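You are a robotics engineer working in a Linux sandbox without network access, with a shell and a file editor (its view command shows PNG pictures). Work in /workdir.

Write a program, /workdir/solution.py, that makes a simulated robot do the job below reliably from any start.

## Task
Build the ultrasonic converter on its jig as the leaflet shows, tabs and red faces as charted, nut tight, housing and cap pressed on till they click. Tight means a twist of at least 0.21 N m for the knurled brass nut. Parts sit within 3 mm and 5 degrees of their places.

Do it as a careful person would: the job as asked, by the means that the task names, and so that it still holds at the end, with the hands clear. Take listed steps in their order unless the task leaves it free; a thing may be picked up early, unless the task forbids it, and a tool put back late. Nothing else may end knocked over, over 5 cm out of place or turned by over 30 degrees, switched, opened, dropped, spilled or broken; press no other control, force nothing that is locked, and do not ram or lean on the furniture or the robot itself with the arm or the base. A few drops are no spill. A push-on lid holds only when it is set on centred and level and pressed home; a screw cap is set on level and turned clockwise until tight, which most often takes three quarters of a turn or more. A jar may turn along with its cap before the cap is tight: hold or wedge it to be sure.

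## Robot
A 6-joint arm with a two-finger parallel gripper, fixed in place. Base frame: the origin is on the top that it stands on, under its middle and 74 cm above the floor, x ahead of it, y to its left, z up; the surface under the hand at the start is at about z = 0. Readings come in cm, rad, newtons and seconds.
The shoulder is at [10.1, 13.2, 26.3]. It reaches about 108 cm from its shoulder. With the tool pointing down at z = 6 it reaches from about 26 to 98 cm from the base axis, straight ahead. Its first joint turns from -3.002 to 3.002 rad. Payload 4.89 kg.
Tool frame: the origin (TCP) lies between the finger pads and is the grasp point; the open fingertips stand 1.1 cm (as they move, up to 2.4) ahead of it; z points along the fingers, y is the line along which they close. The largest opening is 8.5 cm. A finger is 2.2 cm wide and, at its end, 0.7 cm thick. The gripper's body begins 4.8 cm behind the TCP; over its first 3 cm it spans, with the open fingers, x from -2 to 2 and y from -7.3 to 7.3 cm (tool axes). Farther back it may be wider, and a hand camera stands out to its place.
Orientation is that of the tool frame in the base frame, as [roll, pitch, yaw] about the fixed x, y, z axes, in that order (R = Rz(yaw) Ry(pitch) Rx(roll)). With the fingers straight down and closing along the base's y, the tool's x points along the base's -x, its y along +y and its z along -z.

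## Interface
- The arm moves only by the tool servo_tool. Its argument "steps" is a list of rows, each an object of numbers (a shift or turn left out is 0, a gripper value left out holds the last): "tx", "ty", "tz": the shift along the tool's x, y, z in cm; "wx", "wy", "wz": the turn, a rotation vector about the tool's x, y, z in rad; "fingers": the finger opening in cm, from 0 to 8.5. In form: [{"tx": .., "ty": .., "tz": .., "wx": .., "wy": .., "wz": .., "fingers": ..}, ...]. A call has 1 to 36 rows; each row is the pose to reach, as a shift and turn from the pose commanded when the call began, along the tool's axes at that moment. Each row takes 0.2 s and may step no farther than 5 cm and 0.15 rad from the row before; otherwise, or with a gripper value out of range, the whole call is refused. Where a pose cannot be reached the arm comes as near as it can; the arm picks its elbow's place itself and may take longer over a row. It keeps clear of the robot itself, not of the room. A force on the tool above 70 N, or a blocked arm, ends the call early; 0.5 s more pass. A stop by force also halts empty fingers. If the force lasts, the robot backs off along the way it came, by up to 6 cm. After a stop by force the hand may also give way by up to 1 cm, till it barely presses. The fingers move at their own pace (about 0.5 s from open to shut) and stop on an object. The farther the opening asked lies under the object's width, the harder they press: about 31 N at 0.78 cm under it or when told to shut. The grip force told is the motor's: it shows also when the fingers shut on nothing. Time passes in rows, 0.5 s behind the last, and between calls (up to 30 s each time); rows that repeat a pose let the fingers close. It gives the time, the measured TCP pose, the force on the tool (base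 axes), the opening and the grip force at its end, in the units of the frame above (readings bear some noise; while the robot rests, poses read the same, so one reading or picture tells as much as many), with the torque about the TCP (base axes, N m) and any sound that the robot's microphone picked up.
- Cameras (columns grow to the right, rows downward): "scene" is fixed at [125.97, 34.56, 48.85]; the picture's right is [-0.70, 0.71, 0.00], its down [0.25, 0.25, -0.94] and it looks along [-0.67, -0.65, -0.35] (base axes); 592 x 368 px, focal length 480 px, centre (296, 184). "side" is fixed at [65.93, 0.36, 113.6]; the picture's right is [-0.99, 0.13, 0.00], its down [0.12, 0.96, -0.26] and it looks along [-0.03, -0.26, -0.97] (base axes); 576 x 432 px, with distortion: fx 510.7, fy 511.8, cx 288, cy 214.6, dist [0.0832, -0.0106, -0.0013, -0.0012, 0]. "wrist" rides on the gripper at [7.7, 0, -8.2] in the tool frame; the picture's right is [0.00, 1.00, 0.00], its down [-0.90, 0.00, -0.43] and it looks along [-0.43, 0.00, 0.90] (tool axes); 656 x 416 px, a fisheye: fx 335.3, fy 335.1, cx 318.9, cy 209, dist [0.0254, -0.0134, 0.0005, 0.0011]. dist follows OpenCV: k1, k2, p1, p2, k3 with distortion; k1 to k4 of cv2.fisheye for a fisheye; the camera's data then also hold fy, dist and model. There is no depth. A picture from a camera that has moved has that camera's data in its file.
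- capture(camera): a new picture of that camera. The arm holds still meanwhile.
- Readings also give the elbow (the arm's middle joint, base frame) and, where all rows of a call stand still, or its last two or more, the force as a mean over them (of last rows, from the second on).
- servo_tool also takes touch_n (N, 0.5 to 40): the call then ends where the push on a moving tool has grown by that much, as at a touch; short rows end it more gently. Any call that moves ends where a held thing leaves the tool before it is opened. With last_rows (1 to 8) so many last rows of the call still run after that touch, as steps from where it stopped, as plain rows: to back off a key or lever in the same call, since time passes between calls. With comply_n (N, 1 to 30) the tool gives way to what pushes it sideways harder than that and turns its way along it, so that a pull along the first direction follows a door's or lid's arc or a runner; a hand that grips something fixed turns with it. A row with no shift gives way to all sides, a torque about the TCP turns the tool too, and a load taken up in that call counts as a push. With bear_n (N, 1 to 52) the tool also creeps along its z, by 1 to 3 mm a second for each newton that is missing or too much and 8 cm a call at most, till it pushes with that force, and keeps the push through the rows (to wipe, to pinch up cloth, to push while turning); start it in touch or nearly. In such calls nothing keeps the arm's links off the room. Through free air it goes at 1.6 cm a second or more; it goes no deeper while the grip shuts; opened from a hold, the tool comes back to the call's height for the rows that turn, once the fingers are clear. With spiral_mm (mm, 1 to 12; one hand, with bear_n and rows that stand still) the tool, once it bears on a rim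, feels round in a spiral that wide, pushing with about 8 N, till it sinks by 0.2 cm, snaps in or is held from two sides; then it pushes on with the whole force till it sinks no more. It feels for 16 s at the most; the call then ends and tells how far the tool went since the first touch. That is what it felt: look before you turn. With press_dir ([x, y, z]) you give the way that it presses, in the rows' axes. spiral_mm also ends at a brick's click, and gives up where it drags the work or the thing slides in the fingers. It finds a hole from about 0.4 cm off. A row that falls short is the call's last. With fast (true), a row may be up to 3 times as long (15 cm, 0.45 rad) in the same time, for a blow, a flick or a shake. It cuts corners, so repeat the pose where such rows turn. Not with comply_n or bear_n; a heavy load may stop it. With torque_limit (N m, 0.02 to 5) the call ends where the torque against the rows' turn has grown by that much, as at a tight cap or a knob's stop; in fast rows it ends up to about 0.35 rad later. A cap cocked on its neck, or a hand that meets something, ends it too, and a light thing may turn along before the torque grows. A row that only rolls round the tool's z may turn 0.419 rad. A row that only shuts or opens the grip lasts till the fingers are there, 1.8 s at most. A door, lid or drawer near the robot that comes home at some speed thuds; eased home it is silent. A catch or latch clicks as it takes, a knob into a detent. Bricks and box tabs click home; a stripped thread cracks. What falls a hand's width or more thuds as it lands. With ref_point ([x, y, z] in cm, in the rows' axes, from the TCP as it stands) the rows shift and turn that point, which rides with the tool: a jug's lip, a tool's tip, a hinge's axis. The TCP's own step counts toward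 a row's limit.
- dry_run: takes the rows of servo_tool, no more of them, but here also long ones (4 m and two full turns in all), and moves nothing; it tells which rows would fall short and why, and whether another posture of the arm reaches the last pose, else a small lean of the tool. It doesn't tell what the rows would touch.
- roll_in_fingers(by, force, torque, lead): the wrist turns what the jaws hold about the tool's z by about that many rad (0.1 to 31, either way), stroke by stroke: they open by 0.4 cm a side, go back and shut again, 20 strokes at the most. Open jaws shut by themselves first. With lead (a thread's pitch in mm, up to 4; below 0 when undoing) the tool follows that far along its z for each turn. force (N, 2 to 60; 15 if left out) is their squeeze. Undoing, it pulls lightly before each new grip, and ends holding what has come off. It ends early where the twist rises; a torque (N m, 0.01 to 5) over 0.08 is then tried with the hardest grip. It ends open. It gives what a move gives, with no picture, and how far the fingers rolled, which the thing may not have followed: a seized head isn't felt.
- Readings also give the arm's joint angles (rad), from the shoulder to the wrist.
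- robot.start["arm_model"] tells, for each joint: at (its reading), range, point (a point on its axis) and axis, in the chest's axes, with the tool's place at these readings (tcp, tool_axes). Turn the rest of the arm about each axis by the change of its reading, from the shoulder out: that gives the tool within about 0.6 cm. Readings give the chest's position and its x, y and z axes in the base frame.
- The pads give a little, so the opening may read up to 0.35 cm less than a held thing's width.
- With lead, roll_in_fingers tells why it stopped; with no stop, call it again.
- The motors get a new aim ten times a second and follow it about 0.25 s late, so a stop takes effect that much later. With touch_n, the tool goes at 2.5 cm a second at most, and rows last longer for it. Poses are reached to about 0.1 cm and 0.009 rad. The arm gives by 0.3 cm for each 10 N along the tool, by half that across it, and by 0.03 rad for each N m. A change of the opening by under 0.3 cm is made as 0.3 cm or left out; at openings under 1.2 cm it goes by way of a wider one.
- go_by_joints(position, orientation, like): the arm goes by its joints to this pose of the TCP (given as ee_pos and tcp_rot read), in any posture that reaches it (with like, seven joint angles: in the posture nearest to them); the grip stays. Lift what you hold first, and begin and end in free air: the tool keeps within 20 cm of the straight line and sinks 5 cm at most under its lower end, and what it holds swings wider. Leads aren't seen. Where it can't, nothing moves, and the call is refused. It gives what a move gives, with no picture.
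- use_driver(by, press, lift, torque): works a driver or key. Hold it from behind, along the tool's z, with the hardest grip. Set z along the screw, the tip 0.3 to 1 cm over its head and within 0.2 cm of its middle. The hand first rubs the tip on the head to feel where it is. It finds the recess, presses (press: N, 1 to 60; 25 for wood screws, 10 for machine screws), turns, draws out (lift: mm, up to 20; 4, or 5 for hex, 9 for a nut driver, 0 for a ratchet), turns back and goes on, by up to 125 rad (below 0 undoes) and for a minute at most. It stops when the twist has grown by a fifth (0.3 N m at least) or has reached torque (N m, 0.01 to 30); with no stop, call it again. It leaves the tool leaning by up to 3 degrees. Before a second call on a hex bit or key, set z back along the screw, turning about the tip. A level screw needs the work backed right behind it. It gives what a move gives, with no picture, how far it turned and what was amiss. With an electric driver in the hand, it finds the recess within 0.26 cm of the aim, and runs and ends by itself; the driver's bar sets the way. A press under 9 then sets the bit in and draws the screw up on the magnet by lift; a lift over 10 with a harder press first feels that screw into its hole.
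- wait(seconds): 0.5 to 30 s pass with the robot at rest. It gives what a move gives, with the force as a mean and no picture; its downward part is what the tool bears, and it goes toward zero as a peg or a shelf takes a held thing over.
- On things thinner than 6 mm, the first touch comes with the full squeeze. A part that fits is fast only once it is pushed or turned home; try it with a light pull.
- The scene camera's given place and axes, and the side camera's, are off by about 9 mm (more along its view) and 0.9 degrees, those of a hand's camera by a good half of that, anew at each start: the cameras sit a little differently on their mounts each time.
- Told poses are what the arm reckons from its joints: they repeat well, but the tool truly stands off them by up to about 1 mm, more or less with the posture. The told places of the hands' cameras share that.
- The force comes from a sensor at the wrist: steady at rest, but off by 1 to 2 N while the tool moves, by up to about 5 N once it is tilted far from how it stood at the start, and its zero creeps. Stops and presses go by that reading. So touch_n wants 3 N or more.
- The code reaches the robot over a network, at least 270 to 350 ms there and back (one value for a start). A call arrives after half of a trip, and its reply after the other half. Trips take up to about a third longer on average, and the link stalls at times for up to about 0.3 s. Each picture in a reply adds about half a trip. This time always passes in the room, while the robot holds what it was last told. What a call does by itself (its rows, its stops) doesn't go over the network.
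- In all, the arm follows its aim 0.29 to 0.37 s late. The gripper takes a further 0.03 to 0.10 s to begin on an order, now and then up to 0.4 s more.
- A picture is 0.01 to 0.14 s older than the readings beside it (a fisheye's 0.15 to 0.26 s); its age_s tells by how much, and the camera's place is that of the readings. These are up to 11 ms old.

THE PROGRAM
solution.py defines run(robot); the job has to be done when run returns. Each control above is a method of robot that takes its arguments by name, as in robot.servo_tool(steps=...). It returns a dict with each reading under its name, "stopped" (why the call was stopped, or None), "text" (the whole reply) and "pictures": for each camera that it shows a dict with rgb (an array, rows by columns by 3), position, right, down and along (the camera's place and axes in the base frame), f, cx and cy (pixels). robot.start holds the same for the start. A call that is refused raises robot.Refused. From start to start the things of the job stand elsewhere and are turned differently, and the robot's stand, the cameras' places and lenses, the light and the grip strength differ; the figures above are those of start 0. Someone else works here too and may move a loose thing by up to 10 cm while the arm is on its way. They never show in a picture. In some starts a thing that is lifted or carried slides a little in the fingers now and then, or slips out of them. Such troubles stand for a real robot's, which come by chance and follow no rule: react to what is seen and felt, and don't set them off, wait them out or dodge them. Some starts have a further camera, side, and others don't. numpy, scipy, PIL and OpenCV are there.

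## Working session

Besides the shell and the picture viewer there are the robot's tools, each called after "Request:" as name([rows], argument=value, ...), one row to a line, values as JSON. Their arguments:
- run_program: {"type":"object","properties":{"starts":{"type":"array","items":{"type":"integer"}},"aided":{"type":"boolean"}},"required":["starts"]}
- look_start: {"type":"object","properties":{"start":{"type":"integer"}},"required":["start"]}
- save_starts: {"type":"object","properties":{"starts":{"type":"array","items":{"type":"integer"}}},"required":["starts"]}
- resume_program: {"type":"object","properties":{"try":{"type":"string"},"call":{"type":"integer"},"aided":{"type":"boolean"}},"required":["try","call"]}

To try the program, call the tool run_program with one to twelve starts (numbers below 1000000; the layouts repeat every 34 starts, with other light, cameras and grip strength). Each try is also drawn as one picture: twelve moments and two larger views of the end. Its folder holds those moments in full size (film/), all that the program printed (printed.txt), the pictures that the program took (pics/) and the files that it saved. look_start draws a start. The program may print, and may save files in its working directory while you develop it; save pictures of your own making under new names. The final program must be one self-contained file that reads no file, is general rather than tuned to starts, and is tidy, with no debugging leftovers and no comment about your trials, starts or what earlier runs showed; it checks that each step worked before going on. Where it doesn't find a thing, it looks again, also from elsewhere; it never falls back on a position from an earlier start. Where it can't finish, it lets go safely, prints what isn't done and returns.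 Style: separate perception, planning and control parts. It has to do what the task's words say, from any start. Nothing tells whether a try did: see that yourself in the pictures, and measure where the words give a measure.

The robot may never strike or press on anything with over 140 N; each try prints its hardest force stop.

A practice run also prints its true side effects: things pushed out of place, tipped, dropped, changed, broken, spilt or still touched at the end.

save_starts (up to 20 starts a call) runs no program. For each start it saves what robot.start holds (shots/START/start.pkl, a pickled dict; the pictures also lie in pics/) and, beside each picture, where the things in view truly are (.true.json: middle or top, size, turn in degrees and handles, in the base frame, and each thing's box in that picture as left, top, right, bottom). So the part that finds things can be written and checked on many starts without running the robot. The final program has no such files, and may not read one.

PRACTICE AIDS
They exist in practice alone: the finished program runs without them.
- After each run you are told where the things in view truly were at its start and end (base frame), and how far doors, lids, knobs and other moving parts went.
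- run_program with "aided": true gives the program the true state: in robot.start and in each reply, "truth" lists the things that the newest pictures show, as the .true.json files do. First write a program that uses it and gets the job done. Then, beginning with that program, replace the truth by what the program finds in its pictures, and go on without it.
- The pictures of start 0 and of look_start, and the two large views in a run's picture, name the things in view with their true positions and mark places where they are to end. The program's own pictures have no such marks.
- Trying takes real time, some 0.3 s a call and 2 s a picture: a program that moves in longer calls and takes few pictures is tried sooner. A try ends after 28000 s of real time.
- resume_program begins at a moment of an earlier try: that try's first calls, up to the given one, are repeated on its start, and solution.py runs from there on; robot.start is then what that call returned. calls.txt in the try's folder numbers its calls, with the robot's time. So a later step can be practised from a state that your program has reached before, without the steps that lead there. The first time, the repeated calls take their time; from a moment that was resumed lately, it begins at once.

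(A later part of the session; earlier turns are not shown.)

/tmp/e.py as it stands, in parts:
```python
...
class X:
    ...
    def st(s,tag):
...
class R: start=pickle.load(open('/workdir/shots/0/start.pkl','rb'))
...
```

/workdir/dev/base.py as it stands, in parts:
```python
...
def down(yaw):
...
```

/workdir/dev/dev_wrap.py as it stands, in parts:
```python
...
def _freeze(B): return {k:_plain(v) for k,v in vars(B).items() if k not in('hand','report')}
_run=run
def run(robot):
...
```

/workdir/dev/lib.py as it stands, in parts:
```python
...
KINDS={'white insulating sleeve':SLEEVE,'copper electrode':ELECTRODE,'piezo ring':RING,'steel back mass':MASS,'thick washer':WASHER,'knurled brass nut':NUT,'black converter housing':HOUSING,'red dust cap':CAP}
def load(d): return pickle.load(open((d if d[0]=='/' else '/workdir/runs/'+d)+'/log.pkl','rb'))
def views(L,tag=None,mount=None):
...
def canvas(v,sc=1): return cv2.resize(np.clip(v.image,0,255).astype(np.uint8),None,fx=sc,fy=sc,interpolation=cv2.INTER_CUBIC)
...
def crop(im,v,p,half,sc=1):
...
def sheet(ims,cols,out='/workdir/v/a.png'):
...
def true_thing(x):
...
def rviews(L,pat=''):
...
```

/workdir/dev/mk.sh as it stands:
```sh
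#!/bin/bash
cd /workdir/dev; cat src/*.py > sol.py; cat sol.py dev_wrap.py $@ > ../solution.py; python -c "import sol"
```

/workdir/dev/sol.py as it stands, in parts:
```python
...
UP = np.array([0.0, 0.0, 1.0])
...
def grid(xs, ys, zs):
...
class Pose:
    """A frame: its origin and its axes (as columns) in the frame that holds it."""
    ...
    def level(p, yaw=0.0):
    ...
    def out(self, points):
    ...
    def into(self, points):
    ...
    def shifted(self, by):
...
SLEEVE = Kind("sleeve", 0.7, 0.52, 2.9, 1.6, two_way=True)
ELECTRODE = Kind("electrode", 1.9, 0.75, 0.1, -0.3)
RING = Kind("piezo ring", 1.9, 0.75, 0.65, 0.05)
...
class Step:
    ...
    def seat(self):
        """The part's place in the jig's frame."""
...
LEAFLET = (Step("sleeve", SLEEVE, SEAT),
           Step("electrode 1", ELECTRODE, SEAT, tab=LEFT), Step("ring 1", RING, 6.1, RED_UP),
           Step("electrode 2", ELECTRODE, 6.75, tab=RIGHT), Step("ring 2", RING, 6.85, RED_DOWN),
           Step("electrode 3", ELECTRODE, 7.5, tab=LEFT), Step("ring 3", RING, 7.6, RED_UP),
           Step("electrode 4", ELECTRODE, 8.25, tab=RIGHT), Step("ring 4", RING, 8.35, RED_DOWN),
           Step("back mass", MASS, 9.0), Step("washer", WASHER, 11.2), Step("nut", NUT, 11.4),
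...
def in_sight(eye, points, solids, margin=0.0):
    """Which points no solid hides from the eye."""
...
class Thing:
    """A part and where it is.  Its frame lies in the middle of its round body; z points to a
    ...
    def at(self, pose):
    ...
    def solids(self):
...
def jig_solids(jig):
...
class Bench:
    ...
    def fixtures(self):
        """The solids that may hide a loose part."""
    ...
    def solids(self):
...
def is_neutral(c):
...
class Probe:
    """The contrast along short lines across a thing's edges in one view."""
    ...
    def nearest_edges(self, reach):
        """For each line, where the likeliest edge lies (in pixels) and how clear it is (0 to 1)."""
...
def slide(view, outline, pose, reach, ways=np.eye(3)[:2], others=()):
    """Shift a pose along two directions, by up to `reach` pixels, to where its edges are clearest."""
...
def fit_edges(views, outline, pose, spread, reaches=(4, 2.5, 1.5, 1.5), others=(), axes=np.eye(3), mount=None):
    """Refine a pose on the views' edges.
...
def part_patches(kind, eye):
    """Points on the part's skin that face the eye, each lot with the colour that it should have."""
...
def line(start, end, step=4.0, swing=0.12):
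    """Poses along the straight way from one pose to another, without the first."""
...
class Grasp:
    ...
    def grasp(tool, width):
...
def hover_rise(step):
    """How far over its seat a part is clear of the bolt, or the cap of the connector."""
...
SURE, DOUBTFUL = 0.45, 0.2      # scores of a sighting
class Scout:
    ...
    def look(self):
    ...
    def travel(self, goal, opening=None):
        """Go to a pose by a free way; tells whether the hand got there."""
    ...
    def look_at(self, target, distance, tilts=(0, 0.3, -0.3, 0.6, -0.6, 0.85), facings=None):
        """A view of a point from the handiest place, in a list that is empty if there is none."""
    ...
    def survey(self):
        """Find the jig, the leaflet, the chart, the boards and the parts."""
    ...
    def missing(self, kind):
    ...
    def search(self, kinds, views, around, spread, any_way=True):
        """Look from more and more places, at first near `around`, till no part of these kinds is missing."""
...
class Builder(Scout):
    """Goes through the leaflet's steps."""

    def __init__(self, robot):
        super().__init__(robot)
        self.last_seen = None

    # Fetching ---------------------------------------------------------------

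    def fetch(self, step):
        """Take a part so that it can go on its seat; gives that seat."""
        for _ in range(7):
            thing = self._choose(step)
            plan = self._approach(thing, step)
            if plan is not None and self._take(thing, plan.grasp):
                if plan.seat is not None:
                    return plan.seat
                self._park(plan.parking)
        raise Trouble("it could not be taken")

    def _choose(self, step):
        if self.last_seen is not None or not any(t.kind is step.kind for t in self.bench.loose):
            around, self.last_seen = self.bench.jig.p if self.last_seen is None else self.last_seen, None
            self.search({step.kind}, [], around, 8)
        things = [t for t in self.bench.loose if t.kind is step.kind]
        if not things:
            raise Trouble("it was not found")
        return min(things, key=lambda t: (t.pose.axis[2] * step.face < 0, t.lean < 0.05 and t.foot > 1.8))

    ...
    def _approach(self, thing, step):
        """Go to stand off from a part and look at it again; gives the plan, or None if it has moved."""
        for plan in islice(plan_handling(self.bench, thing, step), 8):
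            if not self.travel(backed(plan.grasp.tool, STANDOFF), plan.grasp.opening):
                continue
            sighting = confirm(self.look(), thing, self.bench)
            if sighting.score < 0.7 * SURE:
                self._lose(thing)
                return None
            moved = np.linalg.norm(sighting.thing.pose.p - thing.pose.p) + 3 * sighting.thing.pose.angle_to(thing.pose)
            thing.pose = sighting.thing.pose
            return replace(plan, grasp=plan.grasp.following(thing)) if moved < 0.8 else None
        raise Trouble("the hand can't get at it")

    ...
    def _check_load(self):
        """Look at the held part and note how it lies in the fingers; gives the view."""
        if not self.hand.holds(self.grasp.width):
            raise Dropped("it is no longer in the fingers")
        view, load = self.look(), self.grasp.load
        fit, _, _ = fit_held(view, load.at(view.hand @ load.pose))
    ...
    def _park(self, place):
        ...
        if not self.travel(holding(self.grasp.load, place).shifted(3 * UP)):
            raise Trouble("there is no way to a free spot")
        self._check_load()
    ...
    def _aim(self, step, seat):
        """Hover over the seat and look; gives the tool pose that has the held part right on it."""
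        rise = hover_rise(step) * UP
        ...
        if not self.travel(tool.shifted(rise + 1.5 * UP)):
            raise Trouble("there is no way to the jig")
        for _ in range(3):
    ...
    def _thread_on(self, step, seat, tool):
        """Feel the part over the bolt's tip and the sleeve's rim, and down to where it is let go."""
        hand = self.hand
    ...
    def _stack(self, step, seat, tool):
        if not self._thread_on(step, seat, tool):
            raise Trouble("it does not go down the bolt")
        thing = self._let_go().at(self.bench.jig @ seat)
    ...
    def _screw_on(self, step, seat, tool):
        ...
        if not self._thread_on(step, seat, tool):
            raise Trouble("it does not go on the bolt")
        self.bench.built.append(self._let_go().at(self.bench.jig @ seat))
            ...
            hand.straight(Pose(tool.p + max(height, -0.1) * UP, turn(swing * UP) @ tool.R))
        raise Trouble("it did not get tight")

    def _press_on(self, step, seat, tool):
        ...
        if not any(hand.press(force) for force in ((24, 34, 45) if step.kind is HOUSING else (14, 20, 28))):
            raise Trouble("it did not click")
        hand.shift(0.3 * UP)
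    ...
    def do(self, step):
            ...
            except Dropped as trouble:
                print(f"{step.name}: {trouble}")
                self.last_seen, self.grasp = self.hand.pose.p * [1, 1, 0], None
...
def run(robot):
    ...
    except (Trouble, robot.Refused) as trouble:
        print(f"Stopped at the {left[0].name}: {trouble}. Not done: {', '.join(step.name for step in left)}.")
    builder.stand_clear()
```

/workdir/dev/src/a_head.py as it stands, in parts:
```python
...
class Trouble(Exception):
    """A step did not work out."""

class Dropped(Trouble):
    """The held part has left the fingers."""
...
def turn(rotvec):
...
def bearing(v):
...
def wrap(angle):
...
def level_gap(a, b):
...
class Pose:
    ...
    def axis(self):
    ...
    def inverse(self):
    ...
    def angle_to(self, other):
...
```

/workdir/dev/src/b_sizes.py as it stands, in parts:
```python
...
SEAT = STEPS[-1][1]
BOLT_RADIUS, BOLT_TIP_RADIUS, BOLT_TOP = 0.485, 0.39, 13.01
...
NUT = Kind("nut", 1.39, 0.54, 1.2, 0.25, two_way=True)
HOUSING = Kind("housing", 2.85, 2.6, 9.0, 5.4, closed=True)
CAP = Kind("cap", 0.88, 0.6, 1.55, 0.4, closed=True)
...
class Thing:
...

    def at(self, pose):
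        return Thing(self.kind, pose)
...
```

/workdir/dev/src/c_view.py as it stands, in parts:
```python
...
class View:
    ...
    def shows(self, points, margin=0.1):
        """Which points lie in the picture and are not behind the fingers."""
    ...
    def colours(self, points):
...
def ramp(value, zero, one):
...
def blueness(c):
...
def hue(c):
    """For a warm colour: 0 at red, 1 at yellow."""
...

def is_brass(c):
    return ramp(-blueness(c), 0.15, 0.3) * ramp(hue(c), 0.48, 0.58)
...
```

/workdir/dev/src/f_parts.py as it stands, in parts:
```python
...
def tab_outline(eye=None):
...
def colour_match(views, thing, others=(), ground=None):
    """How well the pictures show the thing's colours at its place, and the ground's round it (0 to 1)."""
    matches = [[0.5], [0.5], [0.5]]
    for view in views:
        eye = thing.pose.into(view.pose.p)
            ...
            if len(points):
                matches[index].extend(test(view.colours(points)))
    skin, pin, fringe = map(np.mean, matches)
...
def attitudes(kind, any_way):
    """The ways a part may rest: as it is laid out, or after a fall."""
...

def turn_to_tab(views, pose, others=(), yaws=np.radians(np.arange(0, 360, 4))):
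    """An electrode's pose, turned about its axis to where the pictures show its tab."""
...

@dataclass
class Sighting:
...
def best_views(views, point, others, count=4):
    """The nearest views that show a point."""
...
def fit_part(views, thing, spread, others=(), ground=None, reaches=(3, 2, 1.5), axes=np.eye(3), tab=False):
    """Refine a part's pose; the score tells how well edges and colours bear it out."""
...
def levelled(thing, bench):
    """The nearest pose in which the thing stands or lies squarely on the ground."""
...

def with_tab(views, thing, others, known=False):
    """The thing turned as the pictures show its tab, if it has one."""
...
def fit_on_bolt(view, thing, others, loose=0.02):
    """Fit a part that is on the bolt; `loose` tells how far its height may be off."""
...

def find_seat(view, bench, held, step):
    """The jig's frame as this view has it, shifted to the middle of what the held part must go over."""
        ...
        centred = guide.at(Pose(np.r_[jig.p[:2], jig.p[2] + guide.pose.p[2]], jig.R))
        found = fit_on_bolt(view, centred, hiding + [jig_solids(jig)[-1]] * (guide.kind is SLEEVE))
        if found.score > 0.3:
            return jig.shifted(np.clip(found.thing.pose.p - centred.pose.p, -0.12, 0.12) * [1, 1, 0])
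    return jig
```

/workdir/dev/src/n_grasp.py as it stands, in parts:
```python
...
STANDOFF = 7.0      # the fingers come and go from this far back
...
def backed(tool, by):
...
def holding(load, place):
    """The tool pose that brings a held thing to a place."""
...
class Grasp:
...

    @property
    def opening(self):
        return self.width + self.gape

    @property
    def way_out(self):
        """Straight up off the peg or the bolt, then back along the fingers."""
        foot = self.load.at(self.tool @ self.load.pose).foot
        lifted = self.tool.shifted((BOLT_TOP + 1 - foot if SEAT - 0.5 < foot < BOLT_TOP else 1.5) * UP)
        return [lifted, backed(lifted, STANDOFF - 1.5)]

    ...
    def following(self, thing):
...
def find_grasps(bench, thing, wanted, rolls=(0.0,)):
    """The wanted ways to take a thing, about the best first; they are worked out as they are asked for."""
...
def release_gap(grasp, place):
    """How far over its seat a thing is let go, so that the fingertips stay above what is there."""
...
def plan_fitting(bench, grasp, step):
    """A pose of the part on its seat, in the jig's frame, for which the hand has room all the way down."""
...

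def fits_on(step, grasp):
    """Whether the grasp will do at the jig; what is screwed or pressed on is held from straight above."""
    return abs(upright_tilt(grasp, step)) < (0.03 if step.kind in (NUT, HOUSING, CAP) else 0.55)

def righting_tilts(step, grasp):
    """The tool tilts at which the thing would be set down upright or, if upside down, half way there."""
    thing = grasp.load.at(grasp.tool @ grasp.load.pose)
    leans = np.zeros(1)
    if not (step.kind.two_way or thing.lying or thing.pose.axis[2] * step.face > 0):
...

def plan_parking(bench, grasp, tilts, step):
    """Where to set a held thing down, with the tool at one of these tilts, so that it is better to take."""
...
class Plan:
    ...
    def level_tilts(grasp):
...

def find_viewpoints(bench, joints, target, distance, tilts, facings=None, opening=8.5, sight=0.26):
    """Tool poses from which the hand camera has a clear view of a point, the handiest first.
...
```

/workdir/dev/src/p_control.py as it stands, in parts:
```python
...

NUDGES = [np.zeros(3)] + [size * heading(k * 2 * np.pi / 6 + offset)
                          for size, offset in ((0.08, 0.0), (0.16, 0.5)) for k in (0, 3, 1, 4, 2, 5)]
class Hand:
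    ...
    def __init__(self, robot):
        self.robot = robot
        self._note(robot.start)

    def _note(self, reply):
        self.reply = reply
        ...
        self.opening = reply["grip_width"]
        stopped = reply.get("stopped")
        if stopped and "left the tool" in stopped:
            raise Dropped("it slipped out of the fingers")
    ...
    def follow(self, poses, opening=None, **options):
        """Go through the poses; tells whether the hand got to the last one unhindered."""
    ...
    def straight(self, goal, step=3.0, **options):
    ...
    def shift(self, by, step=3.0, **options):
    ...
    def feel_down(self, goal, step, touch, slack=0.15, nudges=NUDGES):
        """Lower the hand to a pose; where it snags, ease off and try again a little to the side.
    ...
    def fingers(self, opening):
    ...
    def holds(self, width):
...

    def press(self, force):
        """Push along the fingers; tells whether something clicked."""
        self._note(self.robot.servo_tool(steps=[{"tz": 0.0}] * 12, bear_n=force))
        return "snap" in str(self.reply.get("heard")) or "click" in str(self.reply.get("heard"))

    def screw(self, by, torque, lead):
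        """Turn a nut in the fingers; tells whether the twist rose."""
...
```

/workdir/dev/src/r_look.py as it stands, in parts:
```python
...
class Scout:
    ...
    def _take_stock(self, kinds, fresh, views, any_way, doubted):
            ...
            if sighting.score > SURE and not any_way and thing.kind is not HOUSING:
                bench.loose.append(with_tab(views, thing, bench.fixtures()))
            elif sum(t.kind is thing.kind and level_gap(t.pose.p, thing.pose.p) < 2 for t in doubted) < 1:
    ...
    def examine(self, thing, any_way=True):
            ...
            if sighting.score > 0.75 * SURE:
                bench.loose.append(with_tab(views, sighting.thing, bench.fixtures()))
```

```bash
cd /workdir/dev; cat > ed.py <<'EOF'
def sub(fn,old,new,cnt=1):
    s=open('/workdir/dev/src/'+fn).read(); assert old in s,(fn,old); open('/workdir/dev/src/'+fn,'w').write(s.replace(old,new,cnt))
def between(fn,start,end,new):
    s=open('/workdir/dev/src/'+fn).read(); i=s.index(start); j=s.index(end,i+1) if end else len(s); open('/workdir/dev/src/'+fn,'w').write(s[:i]+new+s[j:])
EOF
python - <<'EOF'
from ed import *
between('f_parts.py','def turn_to_tab','@dataclass','''def turn_to_tab(views, pose, others, yaws):
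    """An electrode's pose, turned about its axis to where the pictures show its tab best, and how well (0 to 1)."""
    rim = tab_outline()
    skin = np.vstack([grid([2.05, 2.2], [-0.35, 0, 0.35], 0.05), grid([2.35], [-0.35, 0, 0.35], [0.4, 0.8])])
    scores = np.zeros((len(yaws), len(views)))
    for i, j in np.ndindex(scores.shape):
        turned, view = pose @ Pose.level(np.zeros(3), yaws[i]), views[j]
        points = turned.out(skin)
        seen = view.shows(points) & in_sight(view.pose.p, points, others)
        gap, clearness = Probe(view, lambda eye: rim, turned, 1, others).nearest_edges(1)
        scores[i, j] = ((clearness * ramp(np.abs(gap), 2.5, 0.5)).sum() / len(rim)
                        + 0.5 * (is_coppery(view.colours(points)) * seen).mean()) / 1.5
    best = scores.sum(1).argmax()
    return pose @ Pose.level(np.zeros(3), yaws[best]), float(scores[best].max())


''')
sub('c_view.py','''def is_brass(c):''','''def is_coppery(c):
    """Copper in any light; in deep shade it is as red as paint."""
    return ramp(-blueness(c), 0.08, 0.2) * ramp(hue(c), 0.08, 0.2)


def is_brass(c):''')
between('f_parts.py','def with_tab','def find_seat','''def with_tab(views, thing, others, swing=np.pi):
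    """The thing turned, by up to `swing`, as the pictures show its tab; the score tells how clearly they do."""
    if thing.kind is not ELECTRODE:
        return Sighting(thing, 1.0)
    if not views:
        return Sighting(thing, 0.0)
    pose = turn_to_tab(views, thing.pose, others, np.arange(-swing, swing, 0.04))[0] if swing > 1 else thing.pose
    pose, score = turn_to_tab(views, pose, others, np.linspace(-1, 1, 41) * (0.1 if swing > 1 else swing))
    fit = fit_part(views, thing.at(pose), (0.03, 0.03, 1e-3, 1e-3, 1e-3, 0.05), others, None, (1.5, 1.5), pose.R, True)
    return Sighting(fit.thing, score)


def confirm(view, thing, bench):
    """Find a known part again in a close view."""
    others = bench.fixtures()
    moved = thing.at(slide(view, partial(part_outline, thing.kind, tab=False), thing.pose, 8, others=others))
    swing = 0.1 if thing.lying else 1e-3
    found = fit_part([view], moved, (0.5, 0.5, 1e-3, 1e-3, 1e-3, swing), others)
    return Sighting(with_tab([view], found.thing, others, 0.3).thing, found.score)


def held_fits(view, thing):
    outline, axes = partial(part_outline, thing.kind, tab=False), view.hand.R
    kept = fit_edges([view], outline, thing.pose, (0.15, 0.1, 0.03, 0.01, 0.02, 1e-3), (8, 5, 3, 2, 1.5), axes=axes)
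    sunk = slide(view, outline, thing.pose, 22, np.array([UP, axes[:, 1]]))
    slid = fit_edges([view], outline, sunk, (0.15, 0.1, 0.4, 0.02, 0.15, 1e-3), (6, 4, 3, 2, 1.5), axes=axes)
    return kept, slid


def fit_held(view, thing):
    """Where a held thing is now; it may have slid in the fingers since it was taken."""
    kept, slid = held_fits(view, thing)
    moved = np.linalg.norm(kept.pose.p - thing.pose.p) > 0.3 or slid.support > kept.support + 0.2
    fit = slid if moved else kept
    return Sighting(with_tab([view], thing.at(fit.pose), (), 0.3).thing, fit.support)


def find_on_bolt(views, step, bench):
    """The step's part on the bolt: squarely on its seat, unless it clearly hangs or lies the wrong way up."""
    kind, others = step.kind, replace(bench, loose=[]).solids()
    ways = [axes for axes in attitudes(kind, True) if abs(axes[2, 2]) > 0.5]
    roughs = [Thing(kind, bench.jig @ Pose(step.seat.p + rise * UP, axes))
              for rise in np.arange(0, hover_rise(step) - 0.7, 0.25) for axes in ways]

    def likeness(rough):
        probes = [Probe(view, partial(part_outline, kind, tab=False), rough.pose, 2, others) for view in views]
        clearness = np.concatenate([probe.nearest_edges(2)[1] for probe in probes])
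        return clearness.sum() / (len(clearness) + 8) * colour_match(views, rough, others)

    seated = fit_part(views, Thing(kind, bench.jig @ step.seat), (0.1, 0.1, 0.04, 0.005, 0.005, 1e-3), others)
    free = max((fit_part(views, rough, (0.1, 0.1, 0.2, 0.15, 0.15, 1e-3), others, reaches=(4, 3, 2, 1.5))
                for rough in sorted(roughs, key=likeness)[-6:]), key=lambda s: s.score)
    return seated if seated.score > 0.8 * free.score else free


''')
sub('f_parts.py','''        found = fit_on_bolt(view, centred, hiding + [jig_solids(jig)[-1]] * (guide.kind is SLEEVE))
        if found.score > 0.3:
            return jig.shifted(np.clip(found.thing.pose.p - centred.pose.p, -0.12, 0.12) * [1, 1, 0])''','''        fit = fit_edges([view], partial(part_outline, guide.kind), centred.pose, (0.08, 0.08, 0.02, 0.003, 0.003, 1e-3),
                        others=hiding + [jig_solids(jig)[-1]] * (guide.kind is SLEEVE))
        if fit.support > 0.3:
            return jig.shifted(np.clip(fit.pose.p - centred.pose.p, -0.12, 0.12) * [1, 1, 0])''')
sub('r_look.py','bench.loose.append(with_tab(views, thing, bench.fixtures()))','self._note_loose(thing, views)')
sub('r_look.py','''                bench.loose.append(with_tab(views, sighting.thing, bench.fixtures()))
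''','''                self._note_loose(sighting.thing, views)

    def _note_loose(self, thing, views):
        others = self.bench.fixtures()
        self.bench.loose.append(with_tab(best_views(views, thing.pose.p + UP, others), thing, others).thing)
''')
EOF
grep -n "hover_rise" src/*.py | head -3; ./mk.sh
cat > d4.py <<'EOF'
from lib import *
L=load(sys.argv[1]); V=rviews(L,'(_stack/look|screw_on/look|electrode.*check_load)')
for v in V:
    J=v.bench.jig; st=[s for s in LEAFLET if v.tag.startswith(s.name)][0]; t0=time.time()
    if 'check_load' in v.tag:
        s=fit_held(v,v.grasp.load.at(v.hand@v.grasp.load.pose)); tb=s
    else:
        v.bench.built=[t for t in v.bench.built if t.kind is not st.kind or st.kind in(RING,ELECTRODE)]
        s=find_on_bolt([v],st,v.bench); tb=with_tab([v],s.thing,v.bench.solids(),0.3)
    x=min([x for x in v.truth if KINDS.get(x['name']) is st.kind],key=lambda x:np.linalg.norm(np.array(x['centre'])-s.thing.pose.p)); T=true_thing(x)
    print(v.tag[:24].ljust(24),s.thing.pose.p-T.pose.p,'lean %.1f/%d'%(np.degrees(s.thing.lean),x['tilt']),'%.2f'%s.score,'tab %.1f/%d %.2f'%(np.degrees(tb.thing.pose.yaw),x['yaw'],tb.score) if st.kind is ELECTRODE else '','%.1fs'%(time.time()-t0))
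EOF
python d4.py 015_start0
```

```text
src/f_parts.py:275:              for rise in np.arange(0, hover_rise(step) - 0.7, 0.25) for axes in ways]
src/n_grasp.py:137:def hover_rise(step):
src/n_grasp.py:156:        if all(has_room(tool.shifted(f * hover_rise(step) * UP), grasp.opening, solids, 0.02) for f in (0, 0.5, 1.2)):
sleeve:_stack/look       [ 0.03 -0.08 -0.05] lean 0.1/0 0.08  0.1s
electrode 1:_aim/_check_ [-0.01 -0.05  0.06] lean 1.6/2 0.76 tab -3.5/-3 0.76 0.1s
electrode 1:_stack/look  [ 0.09 -0.09 -0.06] lean 0.0/0 0.78 tab -4.4/-4 0.70 1.6s
ring 1:_stack/look       [ 0.05 -0.   -0.01] lean 0.1/0 0.67  1.7s
electrode 2:_aim/_check_ [ 0.1  -0.07  0.17] lean 0.2/2 0.83 tab -174.6/-175 0.83 0.1s
electrode 2:_aim/_check_ [ 0.02 -0.08  0.15] lean 0.9/3 0.84 tab -179.5/-180 0.84 0.1s
electrode 2:_stack/look  [ 0.01 -0.    0.73] lean 0.1/0 0.70 tab -173.5/-4 0.40 1.6s
ring 2:_stack/look       [ 0.07 -0.18  1.31] lean 31.4/180 0.15  1.7s
electrode 3:_aim/_check_ [ 0.17 -0.02  0.  ] lean 0.5/3 0.71 tab 0.1/0 0.71 0.1s
electrode 3:_stack/look  [0.02 0.01 0.75] lean 0.0/0 0.87 tab 2.6/-178 0.07 1.5s
ring 3:_stack/look       [ 0.02 -0.02 -0.05] lean 0.1/0 0.51  1.6s
electrode 4:_aim/_check_ [-0.05 -0.09  0.03] lean 0.6/4 0.62 tab 179.6/180 0.62 0.1s
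electrode 4:_aim/_check_ [-0.02 -0.07 -0.06] lean 0.9/1 0.79 tab 179.7/180 0.79 0.1s
electrode 4:_stack/look  [-0.02 -0.06  0.73] lean 0.1/0 0.85 tab -176.4/1 0.06 1.4s
ring 4:_stack/look       [ 0.09 -0.12  1.62] lean 23.6/180 0.12  1.4s
back mass:_stack/look    [ 0.01 -0.04 -0.07] lean 0.1/0 0.65  0.8s
washer:_stack/look       [ 0.04 -0.05 -0.06] lean 0.0/0 0.78  0.4s
nut:_screw_on/look       [ 0.11 -0.04  0.04] lean 3.2/0 0.71  0.4s
nut:_screw_on/look       [ 0.05 -0.03 -0.  ] lean 2.6/0 0.70  0.4s
nut:_screw_on/look       [-0.04 -0.02 -0.07] lean 0.2/0 0.70  0.4s
nut:_screw_on/look       [ 0.1  -0.08 -0.05] lean 0.2/0 0.67  0.4s
```

```bash
cd /workdir/dev; python - <<'EOF'
from lib import *
L=load('015_start0'); V=rviews(L,'(sleeve|ring).*(_stack/look|check_load|approach)'); ims=[]
for v in V:
    st=[s for s in LEAFLET if v.tag.startswith(s.name)][0]
    x=min([x for x in v.truth if KINDS.get(x['name']) is st.kind],key=lambda x:np.linalg.norm(np.array(x['centre'])-v.hand.p)); T=true_thing(x)
    P,test=part_patches(st.kind,T.pose.into(v.pose.p))[0]; P=T.pose.out(P); P=P[v.shows(P)]; c=v.colours(P)
    print(v.tag[:22],np.percentile(c,[10,50,90],axis=0).round().tolist(),'%.2f %.2f'%(test(c).mean(),is_neutral(c).mean()))
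    if '_stack' in v.tag: ims.append(crop(canvas(v,1),v,T.pose.p,100,1))
sheet(ims,5)
EOF
```

```text
sleeve:fetch/_approach [[154.0, 144.0, 130.0], [182.0, 170.0, 156.0], [209.0, 195.0, 181.0]] 1.00 1.00
sleeve:_aim/_check_loa [[20.0, 17.0, 15.0], [44.0, 42.0, 37.0], [104.0, 96.0, 87.0]] 0.06 1.00
sleeve:_stack/look [[37.0, 40.0, 28.0], [71.0, 66.0, 62.0], [98.0, 112.0, 81.0]] 0.08 0.91
ring 1:fetch/_approach [[159.0, 41.0, 30.0], [163.0, 44.0, 33.0], [167.0, 47.0, 37.0]] 1.00 0.00
ring 1:_aim/_check_loa [[50.0, 21.0, 18.0], [73.0, 26.0, 22.0], [121.0, 37.0, 30.0]] 1.00 0.00
ring 1:_stack/look [[57.0, 14.0, 10.0], [65.0, 30.0, 25.0], [104.0, 87.0, 77.0]] 0.79 0.21
ring 2:fetch/_approach [[175.0, 164.0, 153.0], [182.0, 171.0, 161.0], [192.0, 181.0, 170.0]] 1.00 1.00
ring 2:_aim/_check_loa [[63.0, 58.0, 53.0], [82.0, 78.0, 72.0], [134.0, 127.0, 117.0]] 0.23 1.00
ring 2:_stack/look [[55.0, 53.0, 51.0], [73.0, 69.0, 65.0], [99.0, 94.0, 83.0]] 0.03 1.00
ring 3:fetch/_approach [[165.0, 43.0, 33.0], [168.0, 46.0, 36.0], [173.0, 49.0, 39.0]] 1.00 0.00
ring 3:_aim/_check_loa [[58.0, 22.0, 18.0], [80.0, 27.0, 22.0], [120.0, 37.0, 29.0]] 1.00 0.00
ring 3:_stack/look [[59.0, 19.0, 15.0], [64.0, 29.0, 25.0], [104.0, 50.0, 53.0]] 0.88 0.12
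ring 4:fetch/_approach [[170.0, 161.0, 150.0], [177.0, 168.0, 157.0], [183.0, 175.0, 164.0]] 1.00 1.00
ring 4:_aim/_check_loa [[61.0, 57.0, 53.0], [80.0, 76.0, 70.0], [128.0, 122.0, 115.0]] 0.20 1.00
ring 4:_stack/look [[65.0, 61.0, 55.0], [76.0, 71.0, 66.0], [114.0, 109.0, 101.0]] 0.11 1.00
```

View /workdir/v/a.png

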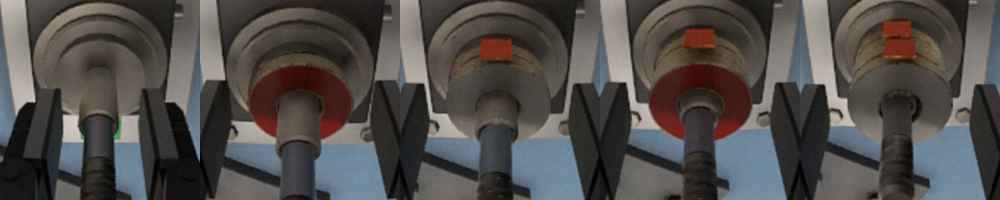

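```bash
cd /workdir/dev; python - <<'EOF'
from ed import *
sub('f_parts.py','''    """How well the pictures show the thing's colours at its place, and the ground's round it (0 to 1)."""''',
'''    """How well the pictures show the thing's colours at its place, and the ground's round it (0 to 1).

    With no ground given, the thing may be in the hand's shade, where white looks grey."""''')
sub('f_parts.py','''                matches[index].extend(test(view.colours(points)))''',
'''                matches[index].extend((is_neutral if test is is_white and not ground else test)(view.colours(points)))''')
sub('p_control.py','''        self.robot = robot
        self._note(robot.start)
''','''        self.robot = robot
        self.clicks = 0
        self._note(robot.start)
''')
sub('p_control.py','''        stopped = reply.get("stopped")
''','''        self.clicks += any(sound in str(reply.get("heard")) for sound in ("snap", "click"))
        stopped = reply.get("stopped")
''')
between('p_control.py','    def press(','    def screw','''    def press(self, force):
        """Push along the fingers, then ease off."""
        self._note(self.robot.servo_tool(steps=[{"tz": 0.0}] * 12, bear_n=force))
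        self._note(self.robot.servo_tool(steps=[{"tz": -GIVE * abs(self.reply["contact_force"][2])}] * 2))

''')
sub('p_control.py','NUDGES = [','GIVE = 0.03     # of the arm, in cm for each N along the tool\nNUDGES = [')
sub('a_head.py','''class Dropped(Trouble):''','''class Snagged(Trouble):
    """The held part does not go where it should."""


class Dropped(Trouble):''')
EOF
cat > src/s_job.py <<'EOF'
# ----------------------------------------------------------------------------
# The job: fetching parts
# ----------------------------------------------------------------------------

class Fetcher(Scout):
    """Takes parts and sets them down."""

    def __init__(self, robot):
        super().__init__(robot)
        self.last_seen = None

    def fetch(self, step):
        """Take a part so that it can go on its seat."""
        for _ in range(9):
            thing = self._choose(step)
            plan = self._approach(thing, step)
            if plan is not None and self._take(thing, plan.grasp):
                if plan.parking is None:
                    return
                self.park(plan.parking)
        raise Trouble("it could not be taken")

    def _choose(self, step):
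        bench = self.bench
        if self.last_seen is not None or not any(t.kind is step.kind for t in bench.loose):
            around, self.last_seen = bench.jig.p if self.last_seen is None else self.last_seen, None
            self.search({step.kind}, [], around, 8)
        things = [t for t in bench.loose if t.kind is step.kind]
        if not things:
            raise Trouble("it was not found")
        return min(things, key=lambda t: (not t.on_bolt, t.pose.axis[2] * step.face < 0, t.lean < 0.05 and t.foot > 1.8))

    def _lose(self, thing):
        self.bench.loose.remove(thing)
        self.last_seen = thing.pose.p

    def _approach(self, thing, step):
        """Go to stand off from a part and look at it again; gives the plan, or None if it has moved."""
        for plan in islice(plan_handling(self.bench, thing, step), 8):
            if not self.travel(backed(plan.grasp.tool, STANDOFF), plan.grasp.opening):
                continue
            if thing.on_bolt:
                return plan
            sighting = confirm(self.look(), thing, self.bench)
            if sighting.score < 0.7 * SURE:
                self._lose(thing)
                return None
            moved = np.linalg.norm(sighting.thing.pose.p - thing.pose.p) + 3 * sighting.thing.pose.angle_to(thing.pose)
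            thing.pose = sighting.thing.pose
            return replace(plan, grasp=plan.grasp.following(thing)) if moved < 0.8 else None
        raise Trouble("the hand can't get at it")

    def _take(self, thing, grasp):
        hand, tool = self.hand, grasp.tool
        if hand.straight(backed(tool, 2.5), touch_n=8) and not hand.straight(tool, 0.3, touch_n=5):
            hand.shift(0.2 * UP)
        if np.linalg.norm(hand.pose.p - tool.p) < 0.4:
            hand.fingers(grasp.width - (0.9 if thing.kind is HOUSING else 0.5))
        if not hand.holds(grasp.width):
            hand.fingers(grasp.opening)
            hand.straight(backed(tool, STANDOFF))
            self._lose(thing)
            return False
        self.bench.loose.remove(thing)
        load = hand.pose.inverse() @ thing.pose
        self.grasp = replace(grasp, load=thing.at(Pose(load.p + [0, grasp.load.pose.p[1] - load.p[1], 0], load.R)))
        self.look()
        hand.follow(line(hand.pose, grasp.way_out[0], 0.5) + line(*grasp.way_out, 2))
        return True

    def check_load(self):
        """Look at the held part and note how it lies in the fingers; gives the view."""
        if not self.hand.holds(self.grasp.width):
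            raise Dropped("it is no longer in the fingers")
        view = self.look()
        self.grasp = replace(self.grasp, load=self.grasp.load.at(view.hand.inverse() @ fit_held(view, self.held).thing.pose))
        return view

    @property
    def held(self):
        return self.grasp.load.at(self.hand.pose @ self.grasp.load.pose)

    def let_go(self):
        self.hand.fingers(self.grasp.opening)
        thing, self.grasp = self.held, None
        return thing

    def park(self, place):
        """Set the held part down gently."""
        hand = self.hand
        if place is None or not self.travel(holding(self.grasp.load, place).shifted(3 * UP)):
            raise Trouble("there is no way to a free spot")
        self.check_load()
        tool = holding(self.grasp.load, place)
        hand.straight(tool.shifted(0.8 * UP), touch_n=6)
        hand.straight(tool.shifted(-0.5 * UP), 0.08, touch_n=3)
        hand.shift(0.12 * UP)
        thing = self.let_go()
        hand.straight(backed(hand.pose, STANDOFF), 1.5)
        if thing.lean < 0.2 or thing.lean > 1.45:
            self.bench.loose.append(levelled(thing, self.bench))
        else:
            self.last_seen = thing.pose.p

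    def put_aside(self, step):
        """Park the held part the way up that it is."""
        self.park(plan_parking(self.bench, self.grasp, level_tilts(self.grasp, self.held), step))


# ----------------------------------------------------------------------------
# The job: building
# ----------------------------------------------------------------------------

PITCH = 0.15            # of the bolt's thread
THREAD_START = 12.4     # the nut's foot, set on the bolt but not yet turned
TIGHT = 0.33            # N m
TAB_SLACK = np.radians(2.5)


class Builder(Fetcher):
    """Goes through the leaflet's steps."""

    def do(self, step):
        """Bring a part to its seat and see that it is home; take it off and try again if it is not."""
        fit = {NUT: self._screw_on, HOUSING: self._press_on, CAP: self._press_on}.get(step.kind, self._stack)
        snags = 0
        for _ in range(10):
            try:
                if self.grasp is None:
                    self.fetch(step)
                seat = plan_fitting(self.bench, self.grasp, step) if fits_on(step, self.grasp, 0.2) else None
                if seat is None or snags > 1:
                    snags = 0
                    self.put_aside(step)
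                    continue
                fit(step, seat, self._aim(step, seat))
            except Snagged as trouble:
                print(f"{step.name}: {trouble}")
                snags += 1
                if self._lift_off(step):
                    continue
            except Dropped as trouble:
                print(f"{step.name}: {trouble}")
                self.last_seen, self.grasp = self.hand.pose.p * [1, 1, 0], None
            self._rise_clear(step)
            if self.last_seen is None or level_gap(self.last_seen, self.bench.jig.p) < 8:
                if self._is_home(step):
                    return
        raise Trouble("it did not go home")

    def _aim(self, step, seat):
        """Hover over the seat and look; gives the tool pose that has the held part right on it."""
        rise = hover_rise(step) * UP
        tool = holding(self.grasp.load, self.bench.jig @ seat)
        if not self.travel(tool.shifted(rise + 1.5 * UP)):
            raise Snagged("there is no way to the jig")
        for _ in range(3):
            self.hand.straight(tool.shifted(rise), touch_n=8)
            view = self.check_load()
            before, tool = tool, holding(self.grasp.load, find_seat(view, self.bench, self.held, step) @ seat)
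            if before.angle_to(tool) > 0.2:
                raise Snagged("it has turned in the fingers")
            if level_gap(before.p, tool.p) < 0.3 and before.angle_to(tool) < 0.05:
                break
        return tool

    def _thread_on(self, step, seat, tool):
        """Feel the part over the bolt's tip and the sleeve's rim, and down to where it is let go."""
        hand = self.hand
        end = THREAD_START - step.foot if step.kind is NUT else release_gap(self.grasp, seat)
        ledges = [BOLT_TOP] + [SEAT + SLEEVE.height] * (step.kind in (ELECTRODE, RING))
        for ledge in np.array(ledges) - step.foot:
            hand.straight(tool.shifted((ledge + 0.3) * UP), 0.5, touch_n=4)
            nudge = hand.feel_down(tool.shifted(max(ledge - 0.5, end) * UP), 0.07, 3)
            if nudge is None:
                raise Snagged("it does not go on the bolt")
            tool = tool.shifted(nudge)
        if hand.feel_down(tool.shifted(end * UP), 0.2, 4, 0.25) is None:
            raise Snagged("it does not go down the bolt")

    def _stack(self, step, seat, tool):
        self._thread_on(step, seat, tool)
        self.look()
        self.let_go()

    def _screw_on(self, step, seat, tool):
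        hand = self.hand
        self._thread_on(step, seat, tool)
        self.let_go()
        for _ in range(6):
            if hand.screw(4 * np.pi, TIGHT, 10 * PITCH):
                return
            swing = bearing(hand.pose.R[:, 0]) - bearing(tool.R[:, 0])
            hand.straight(Pose(tool.p + max(hand.pose.p[2] - tool.p[2], -0.1) * UP, turn(swing * UP) @ tool.R))
        raise Trouble("it did not get tight")

    def _press_on(self, step, seat, tool):
        hand, clicks = self.hand, self.hand.clicks
        start, pace, forces = (0.3, 0.25, (20, 30, 42)) if step.kind is HOUSING else (1.0, 0.07, (14, 20, 28))
        hand.straight(tool.shifted((hover_rise(step) - 0.6) * UP), 0.5, touch_n=6)
        if hand.feel_down(tool.shifted(start * UP), pace, 5) is None:
            raise Snagged("it does not go on")
        for force in forces:
            hand.press(force)
            if hand.clicks > clicks:
                self.let_go()
                return
        raise Snagged("it did not click")

    def _lift_off(self, step):
        """Draw the held part back off the bolt; tells whether it is still in the fingers."""
        try:
            self.hand.shift(max(0.0, step.foot + hover_rise(step) - self.held.foot) * UP, 0.4, touch_n=12)
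            self.check_load()
        except Dropped:
            self.last_seen, self.grasp = self.hand.pose.p * [1, 1, 0], None
        return self.grasp is not None

    def _rise_clear(self, step):
        self.hand.shift(max(step.foot + hover_rise(step) + 3.5 - self.hand.pose.p[2], 1.0) * UP, 1.5)

    def _is_home(self, step):
        """Look at the stack; note the part as built, as loose on the bolt, or as missing."""
        bench, views = self.bench, [self.look()]
        seat = bench.jig @ step.seat
        for swing in (0.0, 2.1, -2.1):
            side = (bearing(self.hand.pose.R[:, 0]) if step.tab is None else seat.yaw) + swing
            views += self.look_at(seat.p, 20 + step.kind.height / 2, (-0.4, -0.2, 0.0), side + np.array([0, 0.5, -0.5]))
            sighting = find_on_bolt(views, step, bench)
            tab = with_tab(views, sighting.thing, replace(bench, loose=[]).solids())
            thing = tab.thing
            print(step.name, "%.2f %.2f" % (sighting.score, tab.score), seat.into(thing.pose.p), np.degrees([thing.lean, wrap(thing.pose.yaw - seat.yaw)]))
            if (min(sighting.score, tab.score) > 0.75 * SURE and abs(thing.foot - step.foot) < 0.22
                    and (step.kind.two_way or thing.pose.axis[2] * step.face > 0) and thing.lean < 0.06
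                    and (step.tab is None or abs(wrap(thing.pose.yaw - seat.yaw)) < TAB_SLACK)):
                bench.built.append(thing.at(seat))
                self.last_seen = None
                return True
        if min(sighting.score, tab.score) > 0.75 * SURE:
            bench.loose.append(thing)
            self.last_seen = None
        else:
            self.last_seen = bench.jig.p
        return False

    def stand_clear(self):
        self.hand.shift(6 * UP)


def run(robot):
    builder = Builder(robot)
    left = list(LEAFLET)
    try:
        builder.survey()
        while left:
            builder.do(left[0])
            left.pop(0)
        print("The converter is built.")
    except (Trouble, robot.Refused) as trouble:
        print(f"Stopped at the {left[0].name}: {trouble}. Not done: {', '.join(step.name for step in left)}.")
    builder.stand_clear()
EOF
python - <<'EOF'
from ed import *
sub('b_sizes.py','''    def at(self, pose):''','''    @property
    def on_bolt(self):
        return bool(SEAT - 0.5 < self.foot < BOLT_TOP + 2)

    def at(self, pose):''')
sub('n_grasp.py','''        foot = self.load.at(self.tool @ self.load.pose).foot
        lifted = self.tool.shifted((BOLT_TOP + 1 - foot if SEAT - 0.5 < foot < BOLT_TOP else 1.5) * UP)
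''','''        lifted = self.tool.shifted(max(1.5, (BOLT_TOP + 1 - self.thing.foot) * self.thing.on_bolt) * UP)
''')
sub('n_grasp.py','''    @property
    def way_out(self):''','''    @property
    def thing(self):
        return self.load.at(self.tool @ self.load.pose)

    @property
    def way_out(self):''')
sub('n_grasp.py','''def fits_on(step, grasp):''','''def fits_on(step, grasp, slack=0.0):''')
sub('n_grasp.py','''< (0.03 if step.kind in (NUT, HOUSING, CAP) else 0.55)''','''< slack + (0.03 if step.kind in (NUT, HOUSING, CAP) else 0.55)''')
sub('n_grasp.py','''    thing = grasp.load.at(grasp.tool @ grasp.load.pose)
    leans = np.zeros(1)''','''    thing, leans = grasp.thing, np.zeros(1)''')
sub('n_grasp.py','''def plan_parking(''','''def level_tilts(grasp, thing):
    """The least tool tilt at which the thing would be set down squarely, about the way up that it is."""
    quarters = round(np.arccos(np.clip(thing.pose.axis[2], -1, 1)) / (np.pi / 2))
    return [min((wrap(grasp.slant + way * quarters * np.pi / 2) for way in (1, -1)), key=abs)]


def plan_parking(''')
between('n_grasp.py','@dataclass\nclass Plan','def find_viewpoints','''@dataclass
class Plan:
    """Take a thing; park it for a better grasp, or else bring it to its seat."""
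    grasp: Grasp
    parking: Pose = None


def plan_handling(bench, thing, step):
    """Plans that bring a thing to its seat, or else stand it up, or else move it; about the best first."""
    rest = replace(bench, loose=[t for t in bench.loose if t is not thing])
    for grasp in find_grasps(rest, thing, partial(fits_on, step)):
        if plan_fitting(rest, grasp, step) is not None:
            yield Plan(grasp)
    level = partial(level_tilts, thing=thing)
    stages = [(lambda g: [t for t in righting_tilts(step, g) if t < 1.08], [0.0]),
              (partial(righting_tilts, step), [0.0]), (level, [0.0])]
    stages += [(level, [roll, -roll]) for roll in (0.2, 0.35, 0.5) if thing.lying]
    for tilts, rolls in stages:
        for grasp in islice(find_grasps(rest, thing, tilts, rolls), 6):
            parking = plan_parking(rest, grasp, tilts(grasp), step)
            if parking is not None:
                yield Plan(grasp, parking)


''')
sub('f_parts.py','''              for rise in np.arange(0, hover_rise(step) - 0.7, 0.25) for axes in ways]''','''              for rise in np.arange(0, max(BOLT_TOP - step.foot, 1.3) + 0.2, 0.25) for axes in ways]''')
# dev prints go to a file, not to the reply
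s=open('dev_wrap.py').read()
if 'def print' not in s:
    s=s.replace("_run=run","""import builtins as _b
def print(*a):
    m=' '.join(map(str,a)); open('diag.txt','a').write(m+'\\n')
    if ':' in m or 'built' in m: _b.print(m)
_run=run""")
    open('dev_wrap.py','w').write(s)
EOF
./mk.sh; python d4.py 015_start0 | grep -E 'ring|sleeve'
```

```text
sleeve:_stack/look       [ 0.03 -0.08 -0.05] lean 0.1/0 0.71  0.1s
ring 1:_stack/look       [ 0.05 -0.   -0.01] lean 0.1/0 0.67  1.4s
ring 2:_stack/look       [ 0.04 -0.09 -0.01] lean 0.0/180 0.62  1.4s
ring 3:_stack/look       [ 0.02 -0.02 -0.05] lean 0.1/0 0.51  1.3s
ring 4:_stack/look       [ 0.05 -0.04 -0.02] lean 0.0/180 0.66  1.1s
```

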